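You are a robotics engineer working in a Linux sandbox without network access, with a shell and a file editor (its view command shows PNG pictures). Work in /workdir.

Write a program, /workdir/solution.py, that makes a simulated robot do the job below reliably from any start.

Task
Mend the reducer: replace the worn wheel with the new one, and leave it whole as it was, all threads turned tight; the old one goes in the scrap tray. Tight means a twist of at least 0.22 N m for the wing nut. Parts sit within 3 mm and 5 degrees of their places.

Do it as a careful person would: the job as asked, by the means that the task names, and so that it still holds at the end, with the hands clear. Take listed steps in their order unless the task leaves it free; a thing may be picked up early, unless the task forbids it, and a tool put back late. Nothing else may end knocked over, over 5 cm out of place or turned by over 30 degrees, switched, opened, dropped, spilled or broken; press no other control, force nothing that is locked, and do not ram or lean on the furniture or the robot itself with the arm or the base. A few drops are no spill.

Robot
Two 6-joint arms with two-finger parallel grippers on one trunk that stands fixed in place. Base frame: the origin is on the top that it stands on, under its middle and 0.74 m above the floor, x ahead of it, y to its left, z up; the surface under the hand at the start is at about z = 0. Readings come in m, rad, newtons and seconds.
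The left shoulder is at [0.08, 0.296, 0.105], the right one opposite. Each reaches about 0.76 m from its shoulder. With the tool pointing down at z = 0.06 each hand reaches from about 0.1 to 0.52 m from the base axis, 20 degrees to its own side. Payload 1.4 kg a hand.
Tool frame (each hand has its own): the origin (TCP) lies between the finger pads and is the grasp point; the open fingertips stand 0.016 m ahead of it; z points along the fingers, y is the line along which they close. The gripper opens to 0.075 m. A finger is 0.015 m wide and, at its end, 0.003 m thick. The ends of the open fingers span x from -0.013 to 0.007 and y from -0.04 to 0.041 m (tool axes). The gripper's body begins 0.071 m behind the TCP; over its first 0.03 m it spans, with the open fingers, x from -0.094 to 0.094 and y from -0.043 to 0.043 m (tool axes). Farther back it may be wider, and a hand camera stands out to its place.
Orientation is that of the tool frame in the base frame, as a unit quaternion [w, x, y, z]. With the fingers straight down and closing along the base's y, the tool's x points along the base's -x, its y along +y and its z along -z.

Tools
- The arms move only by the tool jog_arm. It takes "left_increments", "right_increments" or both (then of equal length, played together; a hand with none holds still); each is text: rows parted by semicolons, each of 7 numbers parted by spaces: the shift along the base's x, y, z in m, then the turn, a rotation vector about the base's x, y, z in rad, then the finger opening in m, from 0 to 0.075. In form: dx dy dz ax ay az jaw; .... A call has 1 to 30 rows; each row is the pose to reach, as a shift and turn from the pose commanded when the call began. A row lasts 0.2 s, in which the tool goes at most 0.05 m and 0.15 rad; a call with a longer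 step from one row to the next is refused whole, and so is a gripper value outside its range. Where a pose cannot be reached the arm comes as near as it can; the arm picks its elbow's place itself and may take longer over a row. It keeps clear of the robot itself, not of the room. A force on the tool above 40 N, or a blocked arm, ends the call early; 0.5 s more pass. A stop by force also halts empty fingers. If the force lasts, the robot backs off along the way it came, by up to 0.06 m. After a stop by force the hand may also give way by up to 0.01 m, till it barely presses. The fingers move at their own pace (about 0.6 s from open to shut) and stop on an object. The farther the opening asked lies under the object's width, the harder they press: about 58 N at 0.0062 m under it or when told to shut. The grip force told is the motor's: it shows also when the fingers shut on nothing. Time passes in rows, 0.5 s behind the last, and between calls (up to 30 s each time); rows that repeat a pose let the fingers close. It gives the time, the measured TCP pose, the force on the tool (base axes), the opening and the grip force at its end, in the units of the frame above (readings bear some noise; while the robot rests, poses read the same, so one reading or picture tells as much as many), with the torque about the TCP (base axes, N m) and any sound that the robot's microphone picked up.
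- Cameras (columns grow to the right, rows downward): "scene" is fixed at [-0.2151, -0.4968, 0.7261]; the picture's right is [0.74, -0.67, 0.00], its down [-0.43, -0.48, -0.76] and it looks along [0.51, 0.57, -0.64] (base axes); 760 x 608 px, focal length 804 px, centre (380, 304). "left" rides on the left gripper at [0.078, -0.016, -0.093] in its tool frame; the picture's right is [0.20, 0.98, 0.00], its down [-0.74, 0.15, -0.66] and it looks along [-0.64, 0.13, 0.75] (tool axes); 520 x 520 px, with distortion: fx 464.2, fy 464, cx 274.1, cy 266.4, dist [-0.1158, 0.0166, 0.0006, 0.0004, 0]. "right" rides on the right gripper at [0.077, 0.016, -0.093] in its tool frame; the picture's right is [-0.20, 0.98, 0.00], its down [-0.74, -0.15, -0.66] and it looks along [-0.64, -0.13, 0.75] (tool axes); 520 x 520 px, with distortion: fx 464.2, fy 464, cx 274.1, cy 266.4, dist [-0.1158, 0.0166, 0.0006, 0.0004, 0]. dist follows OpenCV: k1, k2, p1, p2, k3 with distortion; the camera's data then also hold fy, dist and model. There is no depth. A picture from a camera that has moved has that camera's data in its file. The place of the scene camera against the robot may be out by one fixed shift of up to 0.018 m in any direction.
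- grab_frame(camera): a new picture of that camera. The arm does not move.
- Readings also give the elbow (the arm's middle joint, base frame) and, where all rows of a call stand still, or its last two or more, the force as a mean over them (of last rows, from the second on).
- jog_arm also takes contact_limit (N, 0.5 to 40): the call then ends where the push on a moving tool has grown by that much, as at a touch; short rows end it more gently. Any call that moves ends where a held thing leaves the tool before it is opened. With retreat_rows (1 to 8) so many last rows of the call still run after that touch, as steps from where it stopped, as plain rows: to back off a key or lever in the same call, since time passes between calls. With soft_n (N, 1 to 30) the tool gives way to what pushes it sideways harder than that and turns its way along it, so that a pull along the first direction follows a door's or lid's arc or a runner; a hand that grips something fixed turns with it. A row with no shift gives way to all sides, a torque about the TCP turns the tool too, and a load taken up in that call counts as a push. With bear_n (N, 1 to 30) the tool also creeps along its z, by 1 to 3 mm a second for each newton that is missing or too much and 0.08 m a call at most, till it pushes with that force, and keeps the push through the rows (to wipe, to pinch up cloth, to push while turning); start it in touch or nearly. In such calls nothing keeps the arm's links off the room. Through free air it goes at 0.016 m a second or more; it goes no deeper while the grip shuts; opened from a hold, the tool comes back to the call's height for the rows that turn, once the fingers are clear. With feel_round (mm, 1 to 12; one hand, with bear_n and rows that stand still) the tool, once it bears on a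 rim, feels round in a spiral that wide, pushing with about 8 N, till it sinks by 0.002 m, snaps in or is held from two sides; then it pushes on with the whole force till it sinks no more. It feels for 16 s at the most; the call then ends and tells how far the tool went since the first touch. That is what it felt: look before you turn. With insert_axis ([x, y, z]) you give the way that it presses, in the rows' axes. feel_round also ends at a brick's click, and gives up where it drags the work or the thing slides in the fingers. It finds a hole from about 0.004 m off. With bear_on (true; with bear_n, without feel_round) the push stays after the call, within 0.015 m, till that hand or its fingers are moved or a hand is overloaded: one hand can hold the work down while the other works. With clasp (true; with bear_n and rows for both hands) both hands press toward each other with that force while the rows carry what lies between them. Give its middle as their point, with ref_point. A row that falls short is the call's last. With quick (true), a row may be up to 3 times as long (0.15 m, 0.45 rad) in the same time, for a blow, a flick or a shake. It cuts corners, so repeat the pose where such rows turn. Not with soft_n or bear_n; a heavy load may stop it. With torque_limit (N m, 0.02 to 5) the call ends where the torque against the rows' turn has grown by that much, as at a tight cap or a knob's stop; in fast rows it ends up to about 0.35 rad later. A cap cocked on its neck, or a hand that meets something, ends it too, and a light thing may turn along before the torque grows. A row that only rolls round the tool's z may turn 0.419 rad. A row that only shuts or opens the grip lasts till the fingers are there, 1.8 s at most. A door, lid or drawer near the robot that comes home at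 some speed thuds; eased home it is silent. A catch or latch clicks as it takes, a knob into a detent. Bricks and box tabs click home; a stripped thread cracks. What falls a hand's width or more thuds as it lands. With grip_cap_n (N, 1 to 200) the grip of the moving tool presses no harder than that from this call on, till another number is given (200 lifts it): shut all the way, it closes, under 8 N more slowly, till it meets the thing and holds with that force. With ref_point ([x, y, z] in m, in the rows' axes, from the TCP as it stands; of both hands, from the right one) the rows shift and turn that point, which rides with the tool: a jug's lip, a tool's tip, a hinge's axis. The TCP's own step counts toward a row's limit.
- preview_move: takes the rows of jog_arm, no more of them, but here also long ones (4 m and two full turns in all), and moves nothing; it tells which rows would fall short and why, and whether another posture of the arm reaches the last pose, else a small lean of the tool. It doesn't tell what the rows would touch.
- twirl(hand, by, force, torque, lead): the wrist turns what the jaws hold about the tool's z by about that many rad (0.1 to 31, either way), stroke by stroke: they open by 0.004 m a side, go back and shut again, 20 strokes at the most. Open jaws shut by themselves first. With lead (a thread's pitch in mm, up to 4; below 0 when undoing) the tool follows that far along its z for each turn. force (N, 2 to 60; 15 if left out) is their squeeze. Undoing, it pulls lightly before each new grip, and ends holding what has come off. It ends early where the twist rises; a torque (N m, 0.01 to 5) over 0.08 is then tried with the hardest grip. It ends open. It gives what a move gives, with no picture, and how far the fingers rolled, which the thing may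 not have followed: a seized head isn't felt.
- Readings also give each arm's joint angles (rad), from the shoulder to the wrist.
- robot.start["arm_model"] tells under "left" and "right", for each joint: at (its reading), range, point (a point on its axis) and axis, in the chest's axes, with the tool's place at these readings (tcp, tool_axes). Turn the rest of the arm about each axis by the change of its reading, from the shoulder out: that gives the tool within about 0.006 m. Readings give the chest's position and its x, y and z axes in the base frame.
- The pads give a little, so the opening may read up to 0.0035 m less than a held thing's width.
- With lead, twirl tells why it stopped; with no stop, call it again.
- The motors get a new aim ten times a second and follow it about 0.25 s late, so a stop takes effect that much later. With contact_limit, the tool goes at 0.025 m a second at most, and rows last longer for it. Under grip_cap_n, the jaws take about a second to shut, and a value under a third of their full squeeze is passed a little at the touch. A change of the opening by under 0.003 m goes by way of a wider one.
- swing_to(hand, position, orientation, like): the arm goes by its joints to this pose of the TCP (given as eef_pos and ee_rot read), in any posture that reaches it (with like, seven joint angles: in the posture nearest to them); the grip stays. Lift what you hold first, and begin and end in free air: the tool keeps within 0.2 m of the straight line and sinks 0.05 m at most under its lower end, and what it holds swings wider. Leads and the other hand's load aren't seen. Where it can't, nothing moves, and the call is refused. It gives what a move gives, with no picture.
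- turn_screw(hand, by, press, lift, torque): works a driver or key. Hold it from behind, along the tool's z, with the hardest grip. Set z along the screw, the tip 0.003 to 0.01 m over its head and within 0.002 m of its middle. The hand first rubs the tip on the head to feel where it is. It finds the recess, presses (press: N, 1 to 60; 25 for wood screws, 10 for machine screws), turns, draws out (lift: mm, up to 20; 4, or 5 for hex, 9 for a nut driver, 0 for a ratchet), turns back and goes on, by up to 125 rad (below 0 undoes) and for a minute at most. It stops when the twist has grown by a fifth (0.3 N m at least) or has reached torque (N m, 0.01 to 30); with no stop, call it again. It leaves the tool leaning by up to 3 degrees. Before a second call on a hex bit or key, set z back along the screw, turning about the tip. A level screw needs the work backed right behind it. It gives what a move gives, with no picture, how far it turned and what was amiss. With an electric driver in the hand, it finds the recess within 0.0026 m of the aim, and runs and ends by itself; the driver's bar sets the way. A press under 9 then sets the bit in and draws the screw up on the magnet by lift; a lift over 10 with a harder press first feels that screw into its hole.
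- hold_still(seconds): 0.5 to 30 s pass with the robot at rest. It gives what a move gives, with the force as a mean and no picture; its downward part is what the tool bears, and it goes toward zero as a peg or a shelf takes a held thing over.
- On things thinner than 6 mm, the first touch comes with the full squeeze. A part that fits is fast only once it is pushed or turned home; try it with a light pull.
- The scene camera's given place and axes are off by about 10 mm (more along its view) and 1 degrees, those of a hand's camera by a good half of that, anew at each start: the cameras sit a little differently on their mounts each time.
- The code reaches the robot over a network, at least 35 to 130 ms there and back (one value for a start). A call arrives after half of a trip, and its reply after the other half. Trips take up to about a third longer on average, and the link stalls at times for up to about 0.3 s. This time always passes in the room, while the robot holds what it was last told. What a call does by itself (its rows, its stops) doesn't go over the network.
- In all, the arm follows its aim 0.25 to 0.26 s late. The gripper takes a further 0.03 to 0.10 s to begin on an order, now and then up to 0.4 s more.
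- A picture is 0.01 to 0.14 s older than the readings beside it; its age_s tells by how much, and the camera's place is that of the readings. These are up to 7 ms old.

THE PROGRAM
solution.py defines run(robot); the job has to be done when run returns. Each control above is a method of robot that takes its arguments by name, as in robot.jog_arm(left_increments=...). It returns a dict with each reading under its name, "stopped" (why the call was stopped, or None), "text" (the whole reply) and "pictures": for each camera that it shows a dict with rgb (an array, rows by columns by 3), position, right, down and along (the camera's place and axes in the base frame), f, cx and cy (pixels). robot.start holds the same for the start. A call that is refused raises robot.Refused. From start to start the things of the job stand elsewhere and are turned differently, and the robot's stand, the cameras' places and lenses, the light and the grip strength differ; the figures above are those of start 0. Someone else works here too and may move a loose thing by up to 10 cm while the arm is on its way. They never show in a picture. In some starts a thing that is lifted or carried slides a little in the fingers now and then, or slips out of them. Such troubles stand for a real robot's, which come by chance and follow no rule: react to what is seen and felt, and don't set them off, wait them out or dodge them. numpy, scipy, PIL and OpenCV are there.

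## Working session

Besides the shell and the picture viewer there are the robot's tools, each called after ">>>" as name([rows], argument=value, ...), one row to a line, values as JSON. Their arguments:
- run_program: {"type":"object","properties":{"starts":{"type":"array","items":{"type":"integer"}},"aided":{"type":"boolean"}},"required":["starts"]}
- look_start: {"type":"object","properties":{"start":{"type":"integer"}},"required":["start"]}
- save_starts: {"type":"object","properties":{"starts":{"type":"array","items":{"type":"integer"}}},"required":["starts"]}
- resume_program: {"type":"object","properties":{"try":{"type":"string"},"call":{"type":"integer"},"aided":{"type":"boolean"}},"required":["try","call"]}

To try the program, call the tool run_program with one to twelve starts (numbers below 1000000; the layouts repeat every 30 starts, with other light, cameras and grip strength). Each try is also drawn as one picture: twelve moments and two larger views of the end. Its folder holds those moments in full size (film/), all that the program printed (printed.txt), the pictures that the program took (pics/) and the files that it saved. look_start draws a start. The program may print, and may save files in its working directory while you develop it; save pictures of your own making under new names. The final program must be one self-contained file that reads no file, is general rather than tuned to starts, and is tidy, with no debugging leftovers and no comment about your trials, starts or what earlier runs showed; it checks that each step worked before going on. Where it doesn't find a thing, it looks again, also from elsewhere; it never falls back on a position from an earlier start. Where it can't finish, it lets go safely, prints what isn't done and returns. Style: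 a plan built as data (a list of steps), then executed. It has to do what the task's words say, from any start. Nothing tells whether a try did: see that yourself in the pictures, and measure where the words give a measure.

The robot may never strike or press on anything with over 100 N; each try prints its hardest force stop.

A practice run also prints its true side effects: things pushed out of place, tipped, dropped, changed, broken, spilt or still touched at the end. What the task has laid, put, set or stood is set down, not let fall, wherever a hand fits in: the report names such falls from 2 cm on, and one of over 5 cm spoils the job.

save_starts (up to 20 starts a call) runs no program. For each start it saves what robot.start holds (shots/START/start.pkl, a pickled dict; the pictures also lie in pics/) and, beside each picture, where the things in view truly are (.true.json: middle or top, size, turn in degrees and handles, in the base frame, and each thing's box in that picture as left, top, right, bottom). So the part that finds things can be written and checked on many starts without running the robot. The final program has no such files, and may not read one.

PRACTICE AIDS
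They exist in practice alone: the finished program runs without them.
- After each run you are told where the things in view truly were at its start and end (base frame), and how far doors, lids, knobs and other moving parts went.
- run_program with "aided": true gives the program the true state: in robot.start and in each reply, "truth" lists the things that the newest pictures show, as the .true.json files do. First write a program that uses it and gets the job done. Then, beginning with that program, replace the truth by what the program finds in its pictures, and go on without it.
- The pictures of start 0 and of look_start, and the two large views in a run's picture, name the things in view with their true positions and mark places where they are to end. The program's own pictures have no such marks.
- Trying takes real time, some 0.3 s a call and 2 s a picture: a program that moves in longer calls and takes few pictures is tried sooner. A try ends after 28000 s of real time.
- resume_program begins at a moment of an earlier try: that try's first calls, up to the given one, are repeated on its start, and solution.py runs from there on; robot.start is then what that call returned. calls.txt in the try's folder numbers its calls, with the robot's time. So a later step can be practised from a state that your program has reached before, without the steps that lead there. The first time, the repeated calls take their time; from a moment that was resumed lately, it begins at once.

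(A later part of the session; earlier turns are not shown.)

>>> run_program(starts=[270,450,279,443], aided=true)

```text
start 270: the program ran to its end; ended at 413 s after 297 calls; force stops 0; side effects: none; picture: runs/055_start270/film.png
truly, at the start (base frame, m): keyed shaft middle [0.22, 0.15, 0.047], turned -180.0 degrees; new wheel middle [0.069, 0.161, 0.016], turned 97.0 degrees; side cover middle [0.22, 0.15, 0.061], turned -90.0 degrees; wing nut middle [0.18, 0.19, 0.069], turned -90.0 degrees; wing nut middle [0.26, 0.11, 0.069], turned -90.0 degrees; scrap tray top [0.194, -0.069, 0.004], turned 83.0 degrees; leaflet middle [0.49, 0.27, 0.133], turned -88.0 degrees; reducer housing middle [0.227, 0.14, 0.036], turned -90.0 degrees; scrap tray middle [0.194, -0.069, 0.018], turned 83.0 degrees
truly, at the end (base frame, m): keyed shaft middle [0.22, 0.15, 0.047], turned -180.0 degrees; new wheel middle [0.22, 0.15, 0.034], turned -180.0 degrees; steel spacer middle [0.18, 0.558, 0.006], turned 19.0 degrees; side cover middle [0.299, 0.298, 0.013], turned -51.0 degrees; wing nut middle [0.277, 0.434, 0.011], turned -151.0 degrees; wing nut middle [0.232, 0.549, 0.011], turned 50.0 degrees; worn wheel middle [0.194, -0.069, 0.02], turned 163.0 degrees; scrap tray top [0.194, -0.069, 0.004], turned 83.0 degrees; reducer housing middle [0.227, 0.141, 0.036], turned -90.0 degrees; scrap tray middle [0.194, -0.069, 0.018], turned 83.0 degrees; leaflet middle [0.49, 0.27, 0.133], turned -88.0 degrees
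end: call 297, 413 s (real 768)

start 450: the program ran to its end; ended at 498 s after 350 calls; force stops 0; side effects: none; picture: runs/055_start450/film.png
truly, at the start (base frame, m): keyed shaft middle [0.22, 0.15, 0.047], turned -180.0 degrees; new wheel middle [0.069, 0.161, 0.016], turned 97.0 degrees; side cover middle [0.22, 0.15, 0.061], turned -90.0 degrees; wing nut middle [0.18, 0.19, 0.069], turned -90.0 degrees; wing nut middle [0.26, 0.11, 0.069], turned -90.0 degrees; scrap tray top [0.194, -0.069, 0.004], turned 83.0 degrees; leaflet middle [0.49, 0.27, 0.133], turned -88.0 degrees; reducer housing middle [0.227, 0.14, 0.036], turned -90.0 degrees; scrap tray middle [0.194, -0.069, 0.018], turned 83.0 degrees
truly, at the end (base frame, m): keyed shaft middle [0.22, 0.15, 0.047], turned 180.0 degrees; new wheel middle [0.22, 0.15, 0.034], turned 179.0 degrees; side cover middle [0.3, 0.297, 0.013], turned -52.0 degrees; wing nut middle [0.277, 0.432, 0.011], turned -151.0 degrees; wing nut middle [0.223, 0.49, 0.011], turned 49.0 degrees; worn wheel middle [0.193, -0.069, 0.02], turned 163.0 degrees; scrap tray top [0.194, -0.069, 0.004], turned 83.0 degrees; reducer housing middle [0.227, 0.141, 0.036], turned -90.0 degrees; scrap tray middle [0.194, -0.069, 0.018], turned 83.0 degrees; leaflet middle [0.49, 0.27, 0.133], turned -88.0 degrees
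end: call 350, 498 s (real 856)

start 279: the program ran to its end; ended at 462 s after 320 calls; force stops 0; side effects: none; picture: runs/055_start279/film.png
truly, at the start (base frame, m): keyed shaft middle [0.22, 0.15, 0.047], turned -180.0 degrees; new wheel middle [0.098, 0.16, 0.016], turned 131.0 degrees; side cover middle [0.22, 0.15, 0.061], turned -90.0 degrees; wing nut middle [0.18, 0.19, 0.069], turned -90.0 degrees; wing nut middle [0.26, 0.11, 0.069], turned -90.0 degrees; scrap tray top [0.177, -0.079, 0.004], turned 141.0 degrees; leaflet middle [0.503, 0.209, 0.133], turned -104.0 degrees; reducer housing middle [0.227, 0.14, 0.036], turned -90.0 degrees; scrap tray middle [0.177, -0.079, 0.018], turned 141.0 degrees
truly, at the end (base frame, m): keyed shaft middle [0.22, 0.15, 0.047], turned 180.0 degrees; new wheel middle [0.22, 0.15, 0.034], turned 180.0 degrees; steel spacer middle [0.135, 0.544, 0.006], turned 21.0 degrees; side cover middle [0.276, 0.306, 0.013], turned -50.0 degrees; wing nut middle [0.256, 0.442, 0.011], turned -150.0 degrees; worn wheel middle [0.176, -0.081, 0.02], turned 151.0 degrees; scrap tray top [0.177, -0.079, 0.004], turned 141.0 degrees; reducer housing middle [0.227, 0.141, 0.036], turned -90.0 degrees; scrap tray middle [0.177, -0.079, 0.018], turned 141.0 degrees; leaflet middle [0.503, 0.209, 0.133], turned -104.0 degrees
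end: call 320, 462 s (real 802)

start 443: the program ran to its end; ended at 570 s after 472 calls; force stops 0; side effects: none; picture: runs/055_start443/film.png
truly, at the start (base frame, m): keyed shaft middle [0.22, 0.05, 0.047], turned -180.0 degrees; new wheel middle [0.063, 0.155, 0.016], turned 44.0 degrees; side cover middle [0.22, 0.05, 0.061], turned -90.0 degrees; wing nut middle [0.18, 0.09, 0.069], turned -90.0 degrees; wing nut middle [0.26, 0.01, 0.069], turned -90.0 degrees; scrap tray top [0.254, -0.185, 0.004], turned 46.0 degrees; scrap tray middle [0.254, -0.185, 0.018], turned 46.0 degrees; leaflet middle [0.551, 0.084, 0.133], turned -92.0 degrees; reducer housing middle [0.227, 0.04, 0.036], turned -90.0 degrees
truly, at the end (base frame, m): keyed shaft middle [0.22, 0.05, 0.047], turned 180.0 degrees; new wheel middle [0.22, 0.05, 0.034], turned -180.0 degrees; steel spacer middle [0.272, 0.433, 0.006], turned 1.0 degrees; side cover middle [0.249, 0.203, 0.013], turned -71.0 degrees; wing nut middle [0.315, 0.25, 0.011], turned -174.0 degrees; wing nut middle [0.305, 0.361, 0.011], turned 10.0 degrees; worn wheel middle [0.251, -0.187, 0.02], turned 96.0 degrees; reducer housing middle [0.227, 0.04, 0.036], turned -90.0 degrees; scrap tray middle [0.254, -0.185, 0.018], turned 46.0 degrees; leaflet middle [0.551, 0.084, 0.133], turned -92.0 degrees
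take off the second wing nut: the fingers lost the second wing nut
fit the new wheel: the left hand does not get to its place
fit the new wheel: the left hand does not get to its place
end: call 472, 570 s (real 1002)
```

```bash
cd /workdir && cp dev/final_051.py solution.py; for d in runs/055_*; do echo $d; grep "check_hold.*new wheel" $d/log.txt | sed 's/.*local//; s/new wheel.*TRUE//'; done
```

```text
runs/055_start270
 [-1.  -0.1 33.3] rot [0.2 0.2]  [71 135 10] y97.0 l0
 [-1.2 -0.1 33.3] rot [0.4 0.3]  [223 149 102] y180.0 l1
 [-1.1 -0.1 33.3] rot [0.4 0.3]  [221 149 91] y-180.0 l0
runs/055_start279
 [ 0.2 -0.1 33.6] rot [0.2 0.2]  [100 157 10] y131.0 l0
 [ 0.1 -0.1 33.6] rot [0.4 0.2]  [222 152 104] y180.0 l1
 [ 0.  -0.1 33.6] rot [0.5 0.2]  [221 150 92] y-180.0 l0
runs/055_start443
 [-0.7  0.  34.5] rot [0.5 0.1]  [101 57 10] y39.0 l1
 [-1.4 -0.1 33.3] rot [0.2 0.3]  [101 56 10] y39.0 l0
 [-1.6 -0.1 33.5] rot [0.3 0.4]  [220 51 103] y180.0 l1
 [-1.7 -0.1 33.6] rot [0.4 0.4]  [220 50 92] y-180.0 l1
runs/055_start450
 [-0.4  0.  33.5] rot [0.3 0.1]  [70 135 9] y97.0 l0
 [-0.4  0.  33.3] rot [0.5 0.2]  [222 151 102] y180.0 l0
 [-0.4 -0.1 33.2] rot [0.5 0.3]  [221 149 91] y-180.0 l0
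```

```bash
cd /workdir && ls src dev | head -100 && cat src/*.py > solution.py && python3 -m py_compile solution.py && awk 'length>120' solution.py | wc -l && wc -l solution.py && diff solution.py dev/final_051.py
```

```text
dev:
bare.py
bundle.py
cams.pkl
chunk.py
chunk2.py
ck.py
col.py
ctx.sh
drop.py
drop2.py
drop3.py
drop4.py
e1.py
e2.py
ed.py
ends.py
evallight.py
evalslope.py
fall.py
final_035.py
final_044.py
final_047.py
final_051.py
fing.pkl
fing0.py
fing1.py
first.py
fric.py
fric2.py
fric3.py
harness.py
hous1.py
key.sh
kin.py
kin1.py
kin2.py
kp.py
late.py
li.py
lib.py
light.pkl
mounts.pkl
moved.py
mv.py
parts1.py
parts2.py
parts3.py
parts4.py
parts5.py
pics.py
pnp0.py
pole.py
pole1.py
pole2.py
pole3.py
prev.py
show.py
slides.py
split.py
src_029
src_031
src_033
src_035
src_044
src_046
src_047
src_051
src_old
src_tint
sw.py
sweeps.pkl
t_fall.py
t_hold.py
t_hold2.py
t_key.py
t_map.py
t_spot.py
t_way.py
tr.py
way.py
why.py
x.py

src:
a_geometry.py
b_vision.py
c_shapes.py
d_chain.py
e_arm.py
f_things.py
g_bench.py
h_job.py
i_run.py
0
2124 solution.py
1534d1533
< BASE = 128              # how far an arm's base stands out from its foot
1728,1735d1726
<     def lift(self, height):
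<         """Lift the held part off the table.  Close to an arm's base it would catch, so it is drawn aside first."""
<         arm, part = self.arm, self.held
<         away = min((part.at[:2, 3] - other.foot for other in self.arms), key=norm)
<         aside = pose(np.r_[max(0, BASE + part.radius - norm(away)) * unit(away), 0]) @ arm.at
<         way = [raised(arm.at, 4), raised(aside, 8), raised(aside, height)]
<         arm.go(*map(arm.leaning, way), pace=5, free=False)
< 
1745c1736
<             self.lift(12)
---
>             arm.go(raised(arm.at, 12), pace=5, free=False)
1854c1845
<         self.lift(25)
---
>         arm.go(arm.leaning(raised(arm.at, 25)), pace=5, free=False)
```

```bash
cd /workdir && python3 dev/first.py 052_447:180:190 052_448:180:140; ls runs | tail -40; cat dev/first.py; cat dev/ends.py
```

```text
050_start144
050_start158
050_start224
050_start265
050_start270
050_start279
050_start321
050_start325
050_start382
050_start96
051_start426
051_start428
051_start430
051_start433
051_start434
051_start435
051_start437
051_start438
051_start439
051_start440
051_start441
051_start442
052_start443
052_start445
052_start446
052_start447
052_start448
052_start449
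052_start450
052_start451
052_start452
052_start453
052_start457
052_start461
053_start270
054_start270
055_start270
055_start279
055_start443
055_start450
# the last picture of each run taken over the first stud
import sys,glob,json,cv2,numpy as np
ims=[]
for a in sys.argv[1:]:
    r,x,y=a.split(':'); P=np.array([float(x),float(y),69])/1000; best=None
    for f in sorted(glob.glob('runs/'+r.replace('_','_start')+'/pics/*.json')):
        if 'scene' in f: continue
        j=json.load(open(f)); v=np.array([j['right'],j['down'],j['along']])@(P-j['position']); u=v[:2]/v[2]*j['f']+[j['cx'],j['cy']]
        if v[2]<0.19 and 190<u[0]<360 and 60<u[1]<300: best=f
    im=cv2.resize(cv2.imread(best[:-5]+'.png')[20:340,110:430],(260,260),interpolation=cv2.INTER_AREA); im=np.uint8(255*(im/255.)**0.7)
    cv2.putText(im,r+':'+best.split('/')[-1][:3],(3,252),0,0.5,(0,255,255),1); ims.append(im)
cv2.imwrite('pics/a.png',np.hstack(ims))
import sys,glob,cv2,numpy as np
ims=[]
for r in sys.argv[1:]:
    d='runs/'+r.replace('_','_start'); im=cv2.imread(d+'/film.png')[600:1000,70:570]
    f=sorted(glob.glob(d+'/pics/*.png'))[-1]; b=cv2.resize(cv2.imread(f),(400,400),interpolation=cv2.INTER_AREA)
    im=np.hstack([im,b]); im=np.uint8(255*(im/255.)**0.7); cv2.putText(im,r,(3,392),0,0.6,(0,255,255),1); ims.append(im)
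cv2.imwrite('pics/a.png',np.vstack(ims))
```

View /workdir/pics/a.png

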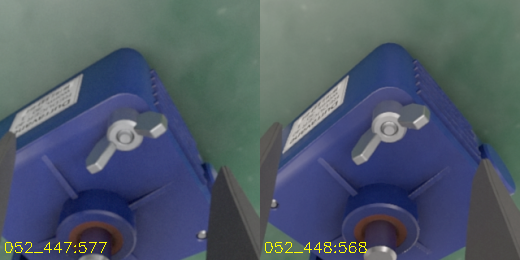

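```bash
cd /workdir && cp solution.py dev/final_056.py && cp -r src dev/src_056 && cat src/a_geometry.py src/b_vision.py src/c_shapes.py | head -700
```

```text
"""Change the worn wheel of a worm reducer.

The job is a list of steps (make_plan, at the end), which run() works through.  Things are found
by laying the edges of their shapes on the pictures of the hand cameras, and the same pictures of
the reducer tell each arm where its tool truly is.  Every step looks or feels whether it worked;
after a mishap the hand gets clear, the part is looked for anew and the step is tried again.

Lengths are in millimetres and angles in radians; metres appear only in the
calls to the robot.  A pose is a 4 x 4 matrix.
"""
import copy
import itertools
import re
from collections import namedtuple

import cv2
import numpy as np
from scipy.spatial import ConvexHull
from scipy.spatial.transform import Rotation


# ---------------------------------------------------------------- geometry

DEG = np.pi / 180
UP = np.array([0.0, 0.0, 1.0])
DOWN = np.diag([-1.0, 1.0, -1.0])


class Trouble(Exception):
    """A step did not work."""


def rot(vector):
    return cv2.Rodrigues(np.asarray(vector, float))[0]


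def rotvec(R):
    return Rotation.from_matrix(R).as_rotvec()


def rz(angle):
    return rot([0, 0, angle])


def pose(p=(0, 0, 0), R=np.eye(3)):
    T = np.eye(4)
    T[:3, :3], T[:3, 3] = R, p
    return T


def upright(x, y, z=0.0, yaw=0.0):
    return pose([x, y, z], rz(yaw))


def inv(T):
    return pose(-T[:3, :3].T @ T[:3, 3], T[:3, :3].T)


def apply(T, points):
    return np.asarray(points, float) @ T[:3, :3].T + T[:3, 3]


def gap(A, B):
    """The shift and the turn, in outer axes, that bring pose B to pose A."""
    return np.r_[A[:3, 3] - B[:3, 3], rotvec(A[:3, :3] @ B[:3, :3].T)]


def nudged(T, step):
    """Pose T after a shift and a turn about its own origin, in outer axes."""
    return pose(T[:3, 3] + step[:3], rot(step[3:]) @ T[:3, :3])


def raised(T, height):
    return pose(T[:3, 3] + height * UP, T[:3, :3])


def yaw_of(T):
    return np.arctan2(-T[0, 1], T[1, 1])


def level(T):
    """Pose T without its lean."""
    return upright(*T[:3, 3], yaw_of(T))


def turned(T, angle):
    return nudged(T, [0, 0, 0, 0, 0, angle])


def heading(angle):
    return np.array([np.cos(angle), np.sin(angle)])


def angle_of(vector):
    return np.arctan2(vector[1], vector[0])


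def lean_of(T):
    return np.arccos(np.clip(T[2, 2], -1, 1))


def wrap(angle, period=2 * np.pi):
    return (angle + period / 2) % period - period / 2


def norm(vectors):
    return np.linalg.norm(vectors, axis=-1)


def unit(vectors):
    return vectors / np.maximum(norm(vectors), 1e-9)[..., None]


def ring(radius, z, at=(0, 0), count=24):
    """Points of a level circle, counterclockwise."""
    a = np.arange(count) * 2 * np.pi / count
    return np.c_[at[0] + radius * np.cos(a), at[1] + radius * np.sin(a), np.full(count, z)]


def rounded_square(half, radius, z):
    """Points of a level square with round corners, counterclockwise."""
    a = np.linspace(0, np.pi / 2, 6)
    corner = np.c_[half - radius + radius * np.cos(a), half - radius + radius * np.sin(a), np.full(6, z)]
    return np.vstack([corner @ rz(k * np.pi / 2).T for k in range(4)])


def box(xs, ys, zs):
    return np.array(list(itertools.product(xs, ys, zs)), float)


# ---------------------------------------------------------------- pictures

# Hue, its tolerance and the least saturation.
COLOURS = {"green": (140, 45, 0.09), "blue": (228, 24, 0.35), "red": (2, 14, 0.38), "gold": (40, 16, 0.38)}

Placed = namedtuple("Placed", "shape at")


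class Shot:
    """One picture, freed of a colour cast, with its lens.  `camera` is the best guess of where it was taken."""

    def __init__(self, picture, cast=np.ones(3)):
        self.rgb = cv2.GaussianBlur(np.float32(np.minimum(picture["rgb"] / cast, 255 / cast.max())), (0, 0), 0.7)
        self.K = np.array([[picture["f"], 0, picture["cx"]],
                           [0, picture.get("fy", picture["f"]), picture["cy"]], [0, 0, 1]], float)
        self.dist = np.array(picture.get("dist", np.zeros(5)), float)
        axes = np.c_[picture["right"], picture["down"], picture["along"]]
        self.camera = pose(1000 * np.array(picture["position"]), Rotation.from_matrix(axes).as_matrix())
        self.clear = np.ones(self.rgb.shape[:2], np.uint8)

    def project(self, points):
        """Pixels of points that are given in the camera's axes."""
        depth = np.maximum(points[..., 2], 1.0)
        x, y = np.clip(points[..., 0] / depth, -2, 2), np.clip(points[..., 1] / depth, -2, 2)
        k1, k2, p1, p2, k3 = self.dist
        r = x * x + y * y
        scale = 1 + r * (k1 + r * (k2 + r * k3))
        u = x * scale + 2 * p1 * x * y + p2 * (r + 2 * x * x)
        v = y * scale + 2 * p2 * x * y + p1 * (r + 2 * y * y)
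        return np.stack([self.K[0, 0] * u + self.K[0, 2], self.K[1, 1] * v + self.K[1, 2]], -1)

    def pixels(self, points):
        return self.project(apply(inv(self.camera), points))

    def on_level(self, pixels, z):
        """Where the rays through these pixels meet the level plane at height z."""
        flat = cv2.undistortPoints(np.asarray(pixels, float).reshape(-1, 1, 2), self.K, self.dist)
        rays = np.c_[flat[:, 0], np.ones(len(flat))] @ self.camera[:3, :3].T
        eye = self.camera[:3, 3]
        return eye + rays * ((z - eye[2]) / np.minimum(rays[:, 2], -1e-3))[:, None]

    def shows(self, pixels):
        """Which pixels lie in the picture and are not covered by the hand."""
        rows, columns = self.clear.shape
        u, v = np.round(pixels[..., 0]).astype(int), np.round(pixels[..., 1]).astype(int)
        inside = (u > 3) & (u < columns - 4) & (v > 3) & (v < rows - 4)
        return inside & (self.clear[np.clip(v, 0, rows - 1), np.clip(u, 0, columns - 1)] > 0)

    def cast(self):
        """The colour in which the grey hand shows."""
        colours = self.rgb[cv2.dilate(self.clear, disc(15)) == 0] + 1
        return np.median(colours / colours.mean(1, keepdims=True), 0)

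    def mask(self, colour):
        """The pixels of a colour.  Steel is as grey as glare, and is told from it by its sharp contrasts."""
        if colour == "grey":
            return self.clear - np.max([self.mask(name) for name in COLOURS], 0)
        if colour == "steel":
            contrast = cv2.morphologyEx(np.log(cv2.medianBlur(self.rgb.max(2), 5) + 25), cv2.MORPH_GRADIENT, disc(2))
            return cv2.morphologyEx((contrast > 0.3) * cv2.erode(self.clear, disc(2)), cv2.MORPH_CLOSE, disc(6))
        hue, saturation, value = cv2.split(cv2.cvtColor(cv2.GaussianBlur(self.rgb, (0, 0), 1), cv2.COLOR_RGB2HSV))
        middle, tolerance, least = COLOURS[colour]
        return self.clear * ((np.abs(wrap(hue - middle, 360)) < tolerance) & (saturation > least) & (value > 12))

    def table_top(self):
        """The pixels that are green, or in which the green fades smoothly into glare."""
        green = self.mask("green")
        even = self.clear > np.max([self.mask(colour) for colour in ("steel", "blue", "red", "gold")], 0)
        _, patches = cv2.connectedComponents(cv2.erode(np.uint8(even), disc(3)))
        greenish = np.bincount(patches.ravel(), green.ravel() - 0.25) > 0
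        return green | (greenish[patches] & (patches > 0))

    def cover(self, points, margin):
        """Mark what a convex body (camera's axes) hides, and so many pixels round it."""
        hull = cv2.convexHull(np.round(self.project(points)).astype(np.int32))
        cv2.fillConvexPoly(self.clear, hull, 0)
        cv2.polylines(self.clear, [hull], True, 0, 2 * margin + 1)

    def without(self, things, margin):
        """The same picture with these things covered."""
        shot = copy.copy(self)
        shot.clear = self.clear.copy()
        for thing in things:
            for body in thing.shape.bodies:
                shot.cover(apply(inv(self.camera) @ thing.at, body), margin)
        return shot


def disc(radius):
    return cv2.getStructuringElement(cv2.MORPH_ELLIPSE, (2 * radius + 1, 2 * radius + 1))


def sample(image, pixels):
    grid = np.asarray(pixels, np.float32)
    return cv2.remap(image, grid.reshape(-1, grid.shape[-2], 2), None, cv2.INTER_LINEAR,
                     borderMode=cv2.BORDER_REPLICATE).reshape(grid.shape[:-1] + image.shape[2:])


class Shape:
    """The edges of a part that show in a picture, and the convex bodies that hide them."""

    def __init__(self):
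        self.edges = np.zeros((0, 9))       # point, direction, side it is seen from
        self.bodies = []
        self.walls = []

    def line(self, points, step=2.0, closed=False, seen_from=None):
        """Add a chain of edges.  seen_from: a direction, or +1 or -1 for the
        outside or inside of a level loop that runs counterclockwise."""
        points = np.asarray(points, float)
        for a, b in zip(points, np.roll(points, -1, 0) if closed else points[1:]):
            count = max(1, round(norm(b - a) / step))
            along = unit(b - a)
            side = np.zeros(3) if seen_from is None else seen_from
            if np.isscalar(side):
                side = side * np.cross(along, UP)
            middles = a + np.outer((np.arange(count) + 0.5) / count, b - a)
            self.edges = np.vstack([self.edges, np.c_[middles, np.tile(np.r_[along, side], (count, 1))]])
        return self

    def circle(self, radius, z, at=(0, 0), count=24, seen_from=None):
        return self.line(ring(radius / np.cos(np.pi / count), z, at, count), 99, True, seen_from)

    def body(self, *point_sets):
        points = np.vstack(point_sets)
        self.bodies.append(points)
        self.walls.append(np.unique(ConvexHull(points).equations.round(5), axis=0))
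        return self

    def post(self, radius, low, high, at=(0, 0)):
        return self.body(ring(radius, low, at), ring(radius, high, at))

    def add(self, other, T):
        """Take in another shape that stands at T."""
        directions = (other.edges[:, 3:].reshape(-1, 3) @ T[:3, :3].T).reshape(-1, 6)
        self.edges = np.vstack([self.edges, np.c_[apply(T, other.edges[:, :3]), directions]])
        for points in other.bodies:
            self.body(apply(T, points))
        return self

    def hides(self, points, eye):
        """Which points have one of the bodies between themselves and the eye."""
        hidden = np.zeros(len(points), bool)
        for walls in self.walls:
            height = points @ walls[:, :3].T + walls[:, 3] + 0.25
            rate = (eye - points) @ walls[:, :3].T
            reach = -height / np.where(np.abs(rate) < 1e-9, 1e-9, rate)
            enter = np.where(rate < 0, reach, 0).max(1, initial=0)
            hidden |= enter < np.where(rate >= 0, reach, 1).min(1, initial=1)
        return hidden

    def outline(self, eye):
        """Points and directions of the edges that can be seen from the eye."""
        rows = self.edges[np.sum((eye - self.edges[:, :3]) * self.edges[:, 6:], 1) >= 0]
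        return rows[~self.hides(rows[:, :3], eye)]


def traced(shot, shape, T, others=()):
    """Visible edge points of a shape at pose T (camera's axes), their pixels and normals.
    others: (shape, pose in the camera's axes) of things that may hide it."""
    rows = shape.outline(inv(T)[:3, 3])
    seen = apply(T, rows[:, :3])
    pixels = shot.project(seen)
    keep = shot.shows(pixels) & (seen[:, 2] > 10)
    for other, place in others:
        keep &= ~other.hides(apply(inv(place), seen), inv(place)[:3, 3])
    rows, pixels = rows[keep], pixels[keep]
    along = unit(shot.project(apply(T, rows[:, :3] + 0.1 * rows[:, 3:6])) - pixels)
    return rows, pixels, np.c_[-along[:, 1], along[:, 0]]


def nearest_edges(shot, pixels, normals, reach):
    """Offset along each normal to the likeliest colour edge, and a weight for its strength."""
    offsets = np.arange(-reach - 1.5, reach + 1.6, 0.5)
    colours = sample(shot.rgb, pixels[:, None] + offsets[:, None] * normals[:, None])
    slope = norm(colours[:, 4:] - colours[:, :-4]) / 2
    light = (colours[:, 3:-3].mean(2) + 40) / 120
    before, middle, after = slope[:, :-2], slope[:, 1:-1], slope[:, 2:]
    strength = np.where((middle >= before) & (middle > after), np.maximum(middle / light - 2.0, 0), 0)
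    strength = strength / (strength + 8)
    places = offsets[3:-3] + 0.25 * (after - before) / np.maximum(2 * middle - before - after, 1e-3)
    best = np.argmax(strength * np.exp(-(offsets[3:-3] / reach) ** 2), 1)
    index = np.arange(len(pixels))
    return np.clip(places[index, best], -reach, reach), strength[index, best]


class Fit:
    """Parameters that lay the edges of shapes on the edges in pictures.

    sights(x) lists (shot, shape, pose in that camera's axes, hiding things).
    The parameters start at zero, with the standard deviations `spread`.
    """

    def __init__(self, sights, spread, reaches=(8, 5, 3, 2, 2), start=None):
        spread = np.asarray(spread, float)
        x = np.zeros(len(spread)) if start is None else np.asarray(start) / spread
        self.score = self.count = 0
        self.information = np.zeros((len(x), len(x)))
        for reach in reaches:
            moved = [sights((x + 1e-3 * e) * spread) for e in np.eye(len(x))]
            found = []
            for k, (shot, shape, T, others) in enumerate(sights(x * spread)):
                rows, pixels, normals = traced(shot, shape, T, others)
                if len(rows):
                    rates = [np.sum((shot.project(apply(m[k][2], rows[:, :3])) - pixels) * normals, 1) / 1e-3
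                             for m in moved]
                    found.append(np.c_[(*nearest_edges(shot, pixels, normals, reach), *rates)])
            if not found:
                self.score = self.count = 0
                break
            found = np.vstack(found)
            offset, strength, J = found[:, 0], found[:, 1], found[:, 2:]
            step = np.zeros(len(x))
            for width in (1.0, 0.7, 0.5, 0.4, 0.4):
                weight = strength / (1 + ((offset - J @ step) / (width * reach)) ** 2) ** 2
                H = J.T @ (J * weight[:, None]) * 2 / reach
                step = np.linalg.solve(H + np.eye(len(x)), J.T @ (weight * offset) * 2 / reach - x)
            x = x + step
            self.count = len(offset)
            self.score = np.mean(np.minimum(2 * strength, 1) * np.exp(-((offset - J @ step) / 1.2) ** 2))
            self.information = H / np.outer(spread, spread)
        self.x = x * spread


def slide(shot, pixel_sets, reach):
    """Slide outlines (pixels, normals) over the picture, by up to `reach` pixels.
    Gives (score, index of the outline, shift) for each, the best first."""
    if not hasattr(shot, "responses"):
        small = cv2.resize(shot.rgb, None, fx=0.5, fy=0.5, interpolation=cv2.INTER_AREA)
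        dx, dy = (cv2.Sobel(small, cv2.CV_32F, *order) / 8 for order in ((1, 0), (0, 1)))
        light = (small.mean(2) + 40) / 120
        whole = np.sum(dx * dx + dy * dy, 2)
        strength = whole / (whole + (9 * light) ** 2) * shot.clear[::2, ::2][:len(small), :small.shape[1]]
< truncated lines 364-366 >
...(whole + 1e-6)
            spread = cv2.dilate((strength * share ** 6).astype(np.float32), np.ones((2, 2)))
            shot.responses.append(cv2.GaussianBlur(spread, (0, 0), 0.9))
    half, results = int(reach / 2), []
    padded = [np.pad(r, half + 1) for r in shot.responses]
    most = max(len(pixels) for pixels, _ in pixel_sets)
    for index, (pixels, normals) in enumerate(pixel_sets):
        total = np.zeros((2 * half + 1, 2 * half + 1), np.float32)
        bins = np.round(np.arctan2(normals[:, 1], normals[:, 0]) * 12 / np.pi).astype(int) % 12
        for (u, v), b in zip(np.round(pixels / 2 + 0.25).astype(int) + 1, bins):
            total += padded[b][v:v + 2 * half + 1, u:u + 2 * half + 1]
        v, u = np.unravel_index(np.argmax(total), total.shape)
        results.append((total[v, u] / max(len(pixels), 0.7 * most, 1), index, 2.0 * np.array([u - half, v - half])))
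    return sorted(results, key=lambda result: -result[0])


def swung(shot, T, centre, shift):
    """Pose T (camera's axes) turned about the camera so that `centre` moves by `shift` pixels."""
    before = apply(T, centre)
    flat = cv2.undistortPoints((shot.project(before) + shift).reshape(1, 1, 2), shot.K, shot.dist)
    return pose(R=rot(np.cross(unit(before), unit(np.r_[flat[0, 0], 1])))) @ T


def refined(views, shape, T, spread, axes=np.eye(3), reaches=(6, 4, 3, 2, 2)):
    """The fit of a shape that stands near T; its pose is the fit's `at`.
    views: pictures, each with the things that may hide the shape in it.
    spread: the likely shifts (mm) and turns (degrees) in the given axes."""
    def placed(x):
        return frame @ nudged(np.eye(4), x) @ inv(frame) @ T
    frame = pose(apply(T, shape.edges[:, :3].mean(0)), axes)
    fit = Fit(lambda x: [(shot, shape, inv(shot.camera) @ placed(x), others) for shot, others in views],
              np.multiply(spread, [1, 1, 1, DEG, DEG, DEG]), reaches)
    fit.at = placed(fit.x)
    fit.score *= min(1, fit.count / 30)
    return fit


def likely_poses(shot, shape, guesses, others, reach, count=3):
    """The best of some guessed poses, each shifted on its level by up to `reach` pixels."""
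    outlines = [traced(shot, shape, inv(shot.camera) @ T, others)[1:] for T in guesses]
    for _, k, shift in slide(shot, outlines, reach)[:count]:
        middle = apply(guesses[k], shape.edges[:, :3].mean(0))
        yield pose(shot.on_level(shot.pixels(middle) + shift, middle[2])[0] - middle) @ guesses[k]


def distinct(scored, apart, count):
    """The best few of some (score, place), of which no two are nearer than `apart`."""
    best = []
    for score, place in sorted(scored, key=lambda pair: -pair[0]):
        if len(best) < count and all(norm(place - other) > apart for _, other in best):
            best.append((score, place))
    return best


def likely_places(shot, thing, colour, places):
    """The likeliest of these places on the table for a thing of a colour, as (score, place)."""
    places = places[shot.shows(shot.pixels(places + thing.height / 2 * UP))]
    hull = np.vstack([ring(thing.radius, z, count=8) for z in (0, thing.height)])
    corners = shot.pixels(places[:, None] + hull)
    middle, half = (corners.max(1) + corners.min(1)) / 2, (corners.max(1) - corners.min(1)) / 2

    def inside(mask, scale):
        sums = cv2.integral(mask)
        (u0, v0), (u1, v1) = (np.clip(np.round(middle + side * scale * half), 0, mask.shape[::-1]).astype(int).T
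                              for side in (-1, 1))
        return sums[v1, u1] - sums[v0, u1] - sums[v1, u0] + sums[v0, u0]

    def around(mask):
        return inside(mask, 1.4) - inside(mask, 1.0)
    coloured, margin = shot.mask(colour), around(shot.clear) + 1
    score = inside(coloured, 0.9) / (3.24 * half.prod(1)) - 1.5 * around(coloured) / margin
    score *= np.minimum(around(shot.table_top()) / margin / 0.3, 1)
    return distinct(zip(score[score > 0.07], places[score > 0.07]), thing.radius + 40, 3)


def patch_of(shot, colour, others):
    """Some pixels of the largest patch of a colour that belongs to none of the other things,
    and has the table or the reducer round it rather than paper."""
    mask = shot.without([other for other in others if other.colour == colour], 12).mask(colour)
    mask, ground = cv2.morphologyEx(mask, cv2.MORPH_OPEN, disc(3)), shot.table_top() | shot.mask("blue")
    _, labels, sizes, _ = cv2.connectedComponentsWithStats(mask)
    for label in 1 + np.argsort(-sizes[1:, cv2.CC_STAT_AREA])[:8]:
        patch = np.uint8(labels == label)
        if ground[cv2.dilate(patch, disc(14)) > cv2.dilate(mask, disc(6))].sum() > 3 * np.sqrt(patch.sum()):
            pixels = np.argwhere(patch)[:, ::-1].astype(float)
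            return pixels[::len(pixels) // 150 + 1]
    return np.zeros((0, 2))


def stands_out(shot, shape, T):
    """Whether the picture is largely grey within a shape that stands at T, and coloured all round it."""
    grey = shot.mask("grey")
    edge, near, far = (shot.without([Placed(shape, T)], margin).clear for margin in (0, 3, 12))
    inside, around = grey[shot.clear > edge], grey[near > far]
    return inside.sum() > 0.4 * inside.size and around.sum() < 0.12 * around.size


def enclosed(pixels, outline):
    """The share of the pixels that lie within an outline."""
    if len(outline) < 3 or not len(pixels):
        return 0.0
    ways = heading(np.arange(16) * np.pi / 8)
    return np.mean(np.all(pixels @ ways < (outline @ ways).max(0) + 2, 1))


def any_pose(views, patches, part):
    """The best fit of a part that may lie in any way, on the table or on the reducer,
    from several pictures and the patches of its colour in them."""
    def merit(fit):
        shares = [enclosed(patch, shot.pixels(apply(fit.at, shape.edges[:, :3])))
                  for (shot, _), patch in zip(views, patches)]
        return (fit.score - 0.2) * fit.count * np.mean(shares) ** 2
    shape, corners, fits = part.all_round, np.vstack(part.shape.bodies), []
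    middle = (corners.min(0) + corners.max(0)) / 2
    for (shot, others), patch in zip(views, patches):
        if not len(patch):
            continue
        guesses = [inv(shot.camera) @ pose(shot.on_level(patch.mean(0), z)[0], R) @ pose(-middle)
                   for R in part.attitudes() for z in (np.max((middle - corners) @ R[2]), 75)]
        outlines = [traced(shot, shape, guess)[1:] for guess in guesses]
        found = [(score * enclosed(patch, outlines[k][0] + shift) ** 2, k, shift)
                 for score, k, shift in slide(shot, outlines, part.radius + 10)]
        for _, k, shift in sorted(found, reverse=True)[:10]:
            T = shot.camera @ swung(shot, guesses[k], middle, shift)
            T = refined([(shot, others)], shape, T, [10] * 6, reaches=(8, 6, 4, 3, 2)).at
            fits.append(refined(views, shape, T, [10] * 6, reaches=(12, 8, 6, 4, 3, 2, 2)))
    for _ in range(2):
        best = max(fits, key=merit).at
        fits += [refined(views, shape, best @ pose(middle, rot(turn)) @ pose(-middle), [10] * 6,
                         reaches=(10, 8, 6, 4, 3, 2, 2)) for turn in np.r_[np.eye(3), -np.eye(3)] * [0.17, 0.17, 0.08]]
    return max(fits, key=merit)


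def keyway_turn(shot, T):
    """By how many teeth (as an angle) a wheel's keyway lies off the x axis of its pose T."""
    grey, turns = shot.rgb.mean(2) + 10, np.arange(30) * 12 * DEG

    def brightness(radius):
        patch = box((radius - 0.4, radius, radius + 0.4), np.linspace(-1.5, 1.5, 5), [32])
        return np.log(sample(grey, shot.pixels(apply(T, [patch @ rz(a).T for a in turns]))))
    slot, face = brightness(9.1), brightness(11.8)
    return turns[np.argmax(np.abs(face - slot).mean(1) + 0.5 * (face - slot).mean(1))]


def key_turn(shot, T):
    """By what angle the dark key on the bare shaft lies off the x axis of a wheel's seat T; 0 if it does not show."""
    grey, turns = shot.rgb.max(2) + 10, np.arange(-45, 46) * DEG

    def brightness(across):
        patch = box([9.3], across, range(3, 16, 2))
        return np.log(sample(grey, shot.pixels(apply(T, [patch @ rz(a).T for a in turns])))).mean(1)
    contrast = brightness((-2.7, 2.7)) - brightness((-1.2, 0, 1.2))
    return turns[np.argmax(contrast)] if contrast.max() > 0.3 else 0


# ---------------------------------------------------------------- the hand and the parts

TIP = 14.5              # the fingertips, ahead of the TCP
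PADS = 8                # where the fingers bear on a part, ahead of the TCP


def finger_shape(jaw):
    """Both fingers in the tool's axes."""
    shape = Shape()
    for side in (-1, 1):
        def placed(points):
            return (np.array(points, float) + [0, jaw / 2, 0]) * [1, side, 1]
        shape.line(placed([(5.72, 2.95, 13.4), (5.78, 7.59, -12.7), (5.97, 20.9, -45)]), 1.7)
        shape.line(placed([(5.72, 0.6, 14.4), (5.72, 2.2, 14.4)]), 0.4)
        shape.line(placed([(4.7, 0.08, 14.6), (-5.5, 0.08, 14.6)]), 1, seen_from=[0, -side, 0])
        shape.line(placed([(-5.5, 0.08, 14.6), (-18.6, 0.11, 0), (-54.85, 2.6, -40)]), 3, seen_from=[0, -side, 0])
        knee = box((-30, 5.8), (0, 7.6), [-12.7])
        shape.body(placed(box((-5.5, 5.7), (0, 3), [TIP])), placed(knee))
        shape.body(placed(knee), placed(box((-70, 6), (2, 27), [-58])))
    return shape


def hand_points(jaw):
    """Points on the underside of the fingers, the gripper and its camera, in the tool's axes."""
    fingers = [box(np.linspace(1.2 * (z - TIP) - 8, 6, 8), np.linspace(-1, 1, 7) * (jaw / 2 + thickness), [z])
               for z, thickness in [(TIP, 3), (0, 5.5), (-13, 8), (-25, 13), (-37, 18), (-49, 23)]]
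    body = box(np.linspace(-96, 6, 9), np.linspace(-1, 1, 9) * max(43, jaw / 2 + 27), [-60])
    camera = box(np.linspace(20, 125, 8), (-30, -15, 0, 15, 30), [-71])
    return np.vstack([*fingers, body, camera])


def trunk_room(T):
    """How far the gripper, with its tool at T, is from meeting the trunk's post, which leans back."""
    balls = np.array([(x, side * y, z, radius) for side in (-1, 1)
                      for x, y, z, radius in [(-75, 44, -91, 58), (0, 40, -59, 55), (89, 21, -55, 18)]])
    post = rot([0, -26 * DEG, 0]) @ UP
    return np.min(norm(np.cross(apply(T, balls[:, :3]) - 100 * UP, post)) - balls[:, 3])


STUDS = [(-40, 40), (40, -40)]
DOWELS = [(-40, -40), (40, 40)]


def housing_shape():
    """The open reducer; its origin is on the table under the shaft."""
    shape = Shape().line(rounded_square(51.13, 10.2, 52), 3, True).circle(33.88, 52, count=64)
    shape.circle(6, 90.2, seen_from=1).circle(7.5, 88.6, seen_from=-1)
    shape.line([(-52.3, -22.2, 10.15), (-52.3, 22.2, 10.15), (-52.3, 22.2, 42.8), (-52.3, -22.2, 42.8)],
               3, True, [-1, 0, -0.2])
    for k in range(4):
        corner = [(x, y, z) for x, y in [(0, 49), (49, 0), (51, 45), (45, 51)] for z in (0, 51)]
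        for wall in (corner, box((34.5, 51.5), (-43, 43), (0, 51))):
            shape.body(wall @ rz(k * np.pi / 2).T)
    for at in STUDS:
        shape.post(3, 52, 71, at)
    return shape.post(7.5, 20, 88.7).body(box((17, 66), (-76, -50), (0, 48)))


def cover_shape(holes=True):
    shape = Shape().line(rounded_square(51.95, 11, 10), 3, True).circle(12.87, 26, count=32).circle(9.45, 26)
    shape.circle(19, 25.15, seen_from=1).circle(18.87, 10, seen_from=1)
    for at in (STUDS + DOWELS) * holes:
        shape.circle(3.3, 9.65, at, 16)
    return shape.post(19, 10, 25).body(rounded_square(51.9, 10.2, 3), rounded_square(51.9, 10.2, 9))


def closed_shape():
    """The reducer with its cover on."""
    shape = housing_shape().add(cover_shape(holes=False), upright(0, 0, 48))
    for at in DOWELS:
        shape.circle(2, 57.25, at, 12)
    return shape


def wheel_shape(root, crest):
    """A wheel with its keyway along x; root and crest are half the width of a tooth."""
    shape = Shape().circle(15, 30.93, count=48, seen_from=1).circle(14.15, 32, count=48, seen_from=-1)
    shape.line(ring(7.98, 31.87, count=36)[2:-1], 9, seen_from=1)
    shape.line(ring(7.69, 31.17, count=36)[2:-1], 9, seen_from=-1)
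    shape.line([(8.4, -2.28, 32), (10, -2.28, 32), (10, 2.28, 32), (8.4, 2.28, 32)], 0.45)
    for k in range(30):
        R = rz((12 * k - 0.4) * DEG).T
        for side in (-1, 1):
            shape.line(np.array([(28, side * root, 16.6), (30.6, side * crest, 16.6)]) @ R, 1.3, seen_from=UP)
    return shape.post(14.5, 16, 31).post(27, 0, 16)


def fallen_wheel_shape(root, crest):
    """A wheel with the edges of its side and its underside too."""
    shape = wheel_shape(root, crest).circle(15, 0, count=48).circle(7.8, 0, count=32).circle(15, 16.6, count=48)
    for k in range(30):
        R = rz((12 * k - 0.4) * DEG).T
        for side in (-1, 1):
            shape.line(np.array([(28, side * root, 0), (30.6, side * crest, 0)]) @ R, 1.3, seen_from=-UP)
            shape.line(box([30.6], [side * crest], (1, 16)) @ R, 5, seen_from=R[0])
    return shape


def spacer_shape():
    shape = Shape().circle(11, 11.55, count=40, seen_from=1).circle(10.68, 12, count=40, seen_from=-1)
    shape.circle(7.88, 11.5, count=32, seen_from=1).circle(7.7, 11.22, count=32, seen_from=-1)
    return shape.circle(11, 0.5, seen_from=1).post(10.8, 0, 11)


def fallen_spacer_shape():
    shape = Shape().post(10.8, 0.3, 11.7)
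    for z in (0.2, 11.8):
        shape.circle(10.9, z, count=40).circle(7.8, z, count=32)
    return shape


def nut_shape():
    """A wing nut with its wings along x."""
    shape = Shape().circle(7, 11.1, count=32, seen_from=1).circle(6.12, 12.3, count=32, seen_from=-1)
    shape.circle(3.5, 11.86, count=20).circle(6.9, 0.2, seen_from=1)
    wing = [(6, 4), (12.5, 7), (17.8, 15), (16.3, 20.8), (12.2, 21.3), (5.3, 12)]
    for end in (-1, 1):
        top = np.array([(11.95, -1.78, 21.56), (16.86, -1.78, 21.09), (16.86, 1.78, 21.09), (11.95, 1.78, 21.56)])
        shape.line(top * [end, 1, 1], 1, True)
        for side in (-1.6, 1.6):
            shape.line([(5.25 * end, side, 13.5), (11.95 * end, side, 21.56)], 1.5)
        shape.body([(x * end, y, z) for x, z in wing for y in (-1.4, 1.4)])
    return shape.post(6.8, 0, 10.3)


def fallen_nut_shape():
    """The edges of a wing nut that show when it lies on its side."""
    shape = Shape().circle(6.5, 0.2, count=32).post(6.8, 0.3, 11.3)
    wing = [(6.25, 4), (12.75, 7), (17.8, 15), (16.8, 20.8), (11.7, 21.8), (4.8, 12.5)]
    for end, side in itertools.product((-1, 1), (-1.5, 1.5)):
        shape.line([(x * end, side, z) for x, z in wing], 1.2, seen_from=[0, side, 0])
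    return shape


def tray_shape():
    shape = Shape()
    for k, (half, length) in enumerate([(62, 68), (77, 53)] * 2):
        R = rz(k * np.pi / 2).T
        shape.line(box([half], (-length, length), [35]) @ R, 4)
        shape.line(box([half + 6.8], (-length, length), [34.5]) @ R, 2, seen_from=0.1 * UP - R[0])
        shape.body(box((half + 0.5, half + 6), (-length - 9, length + 9), (0, 34)) @ R)
    return shape.body(box((-62, 62), (-77, 77), (0, 4)))
```

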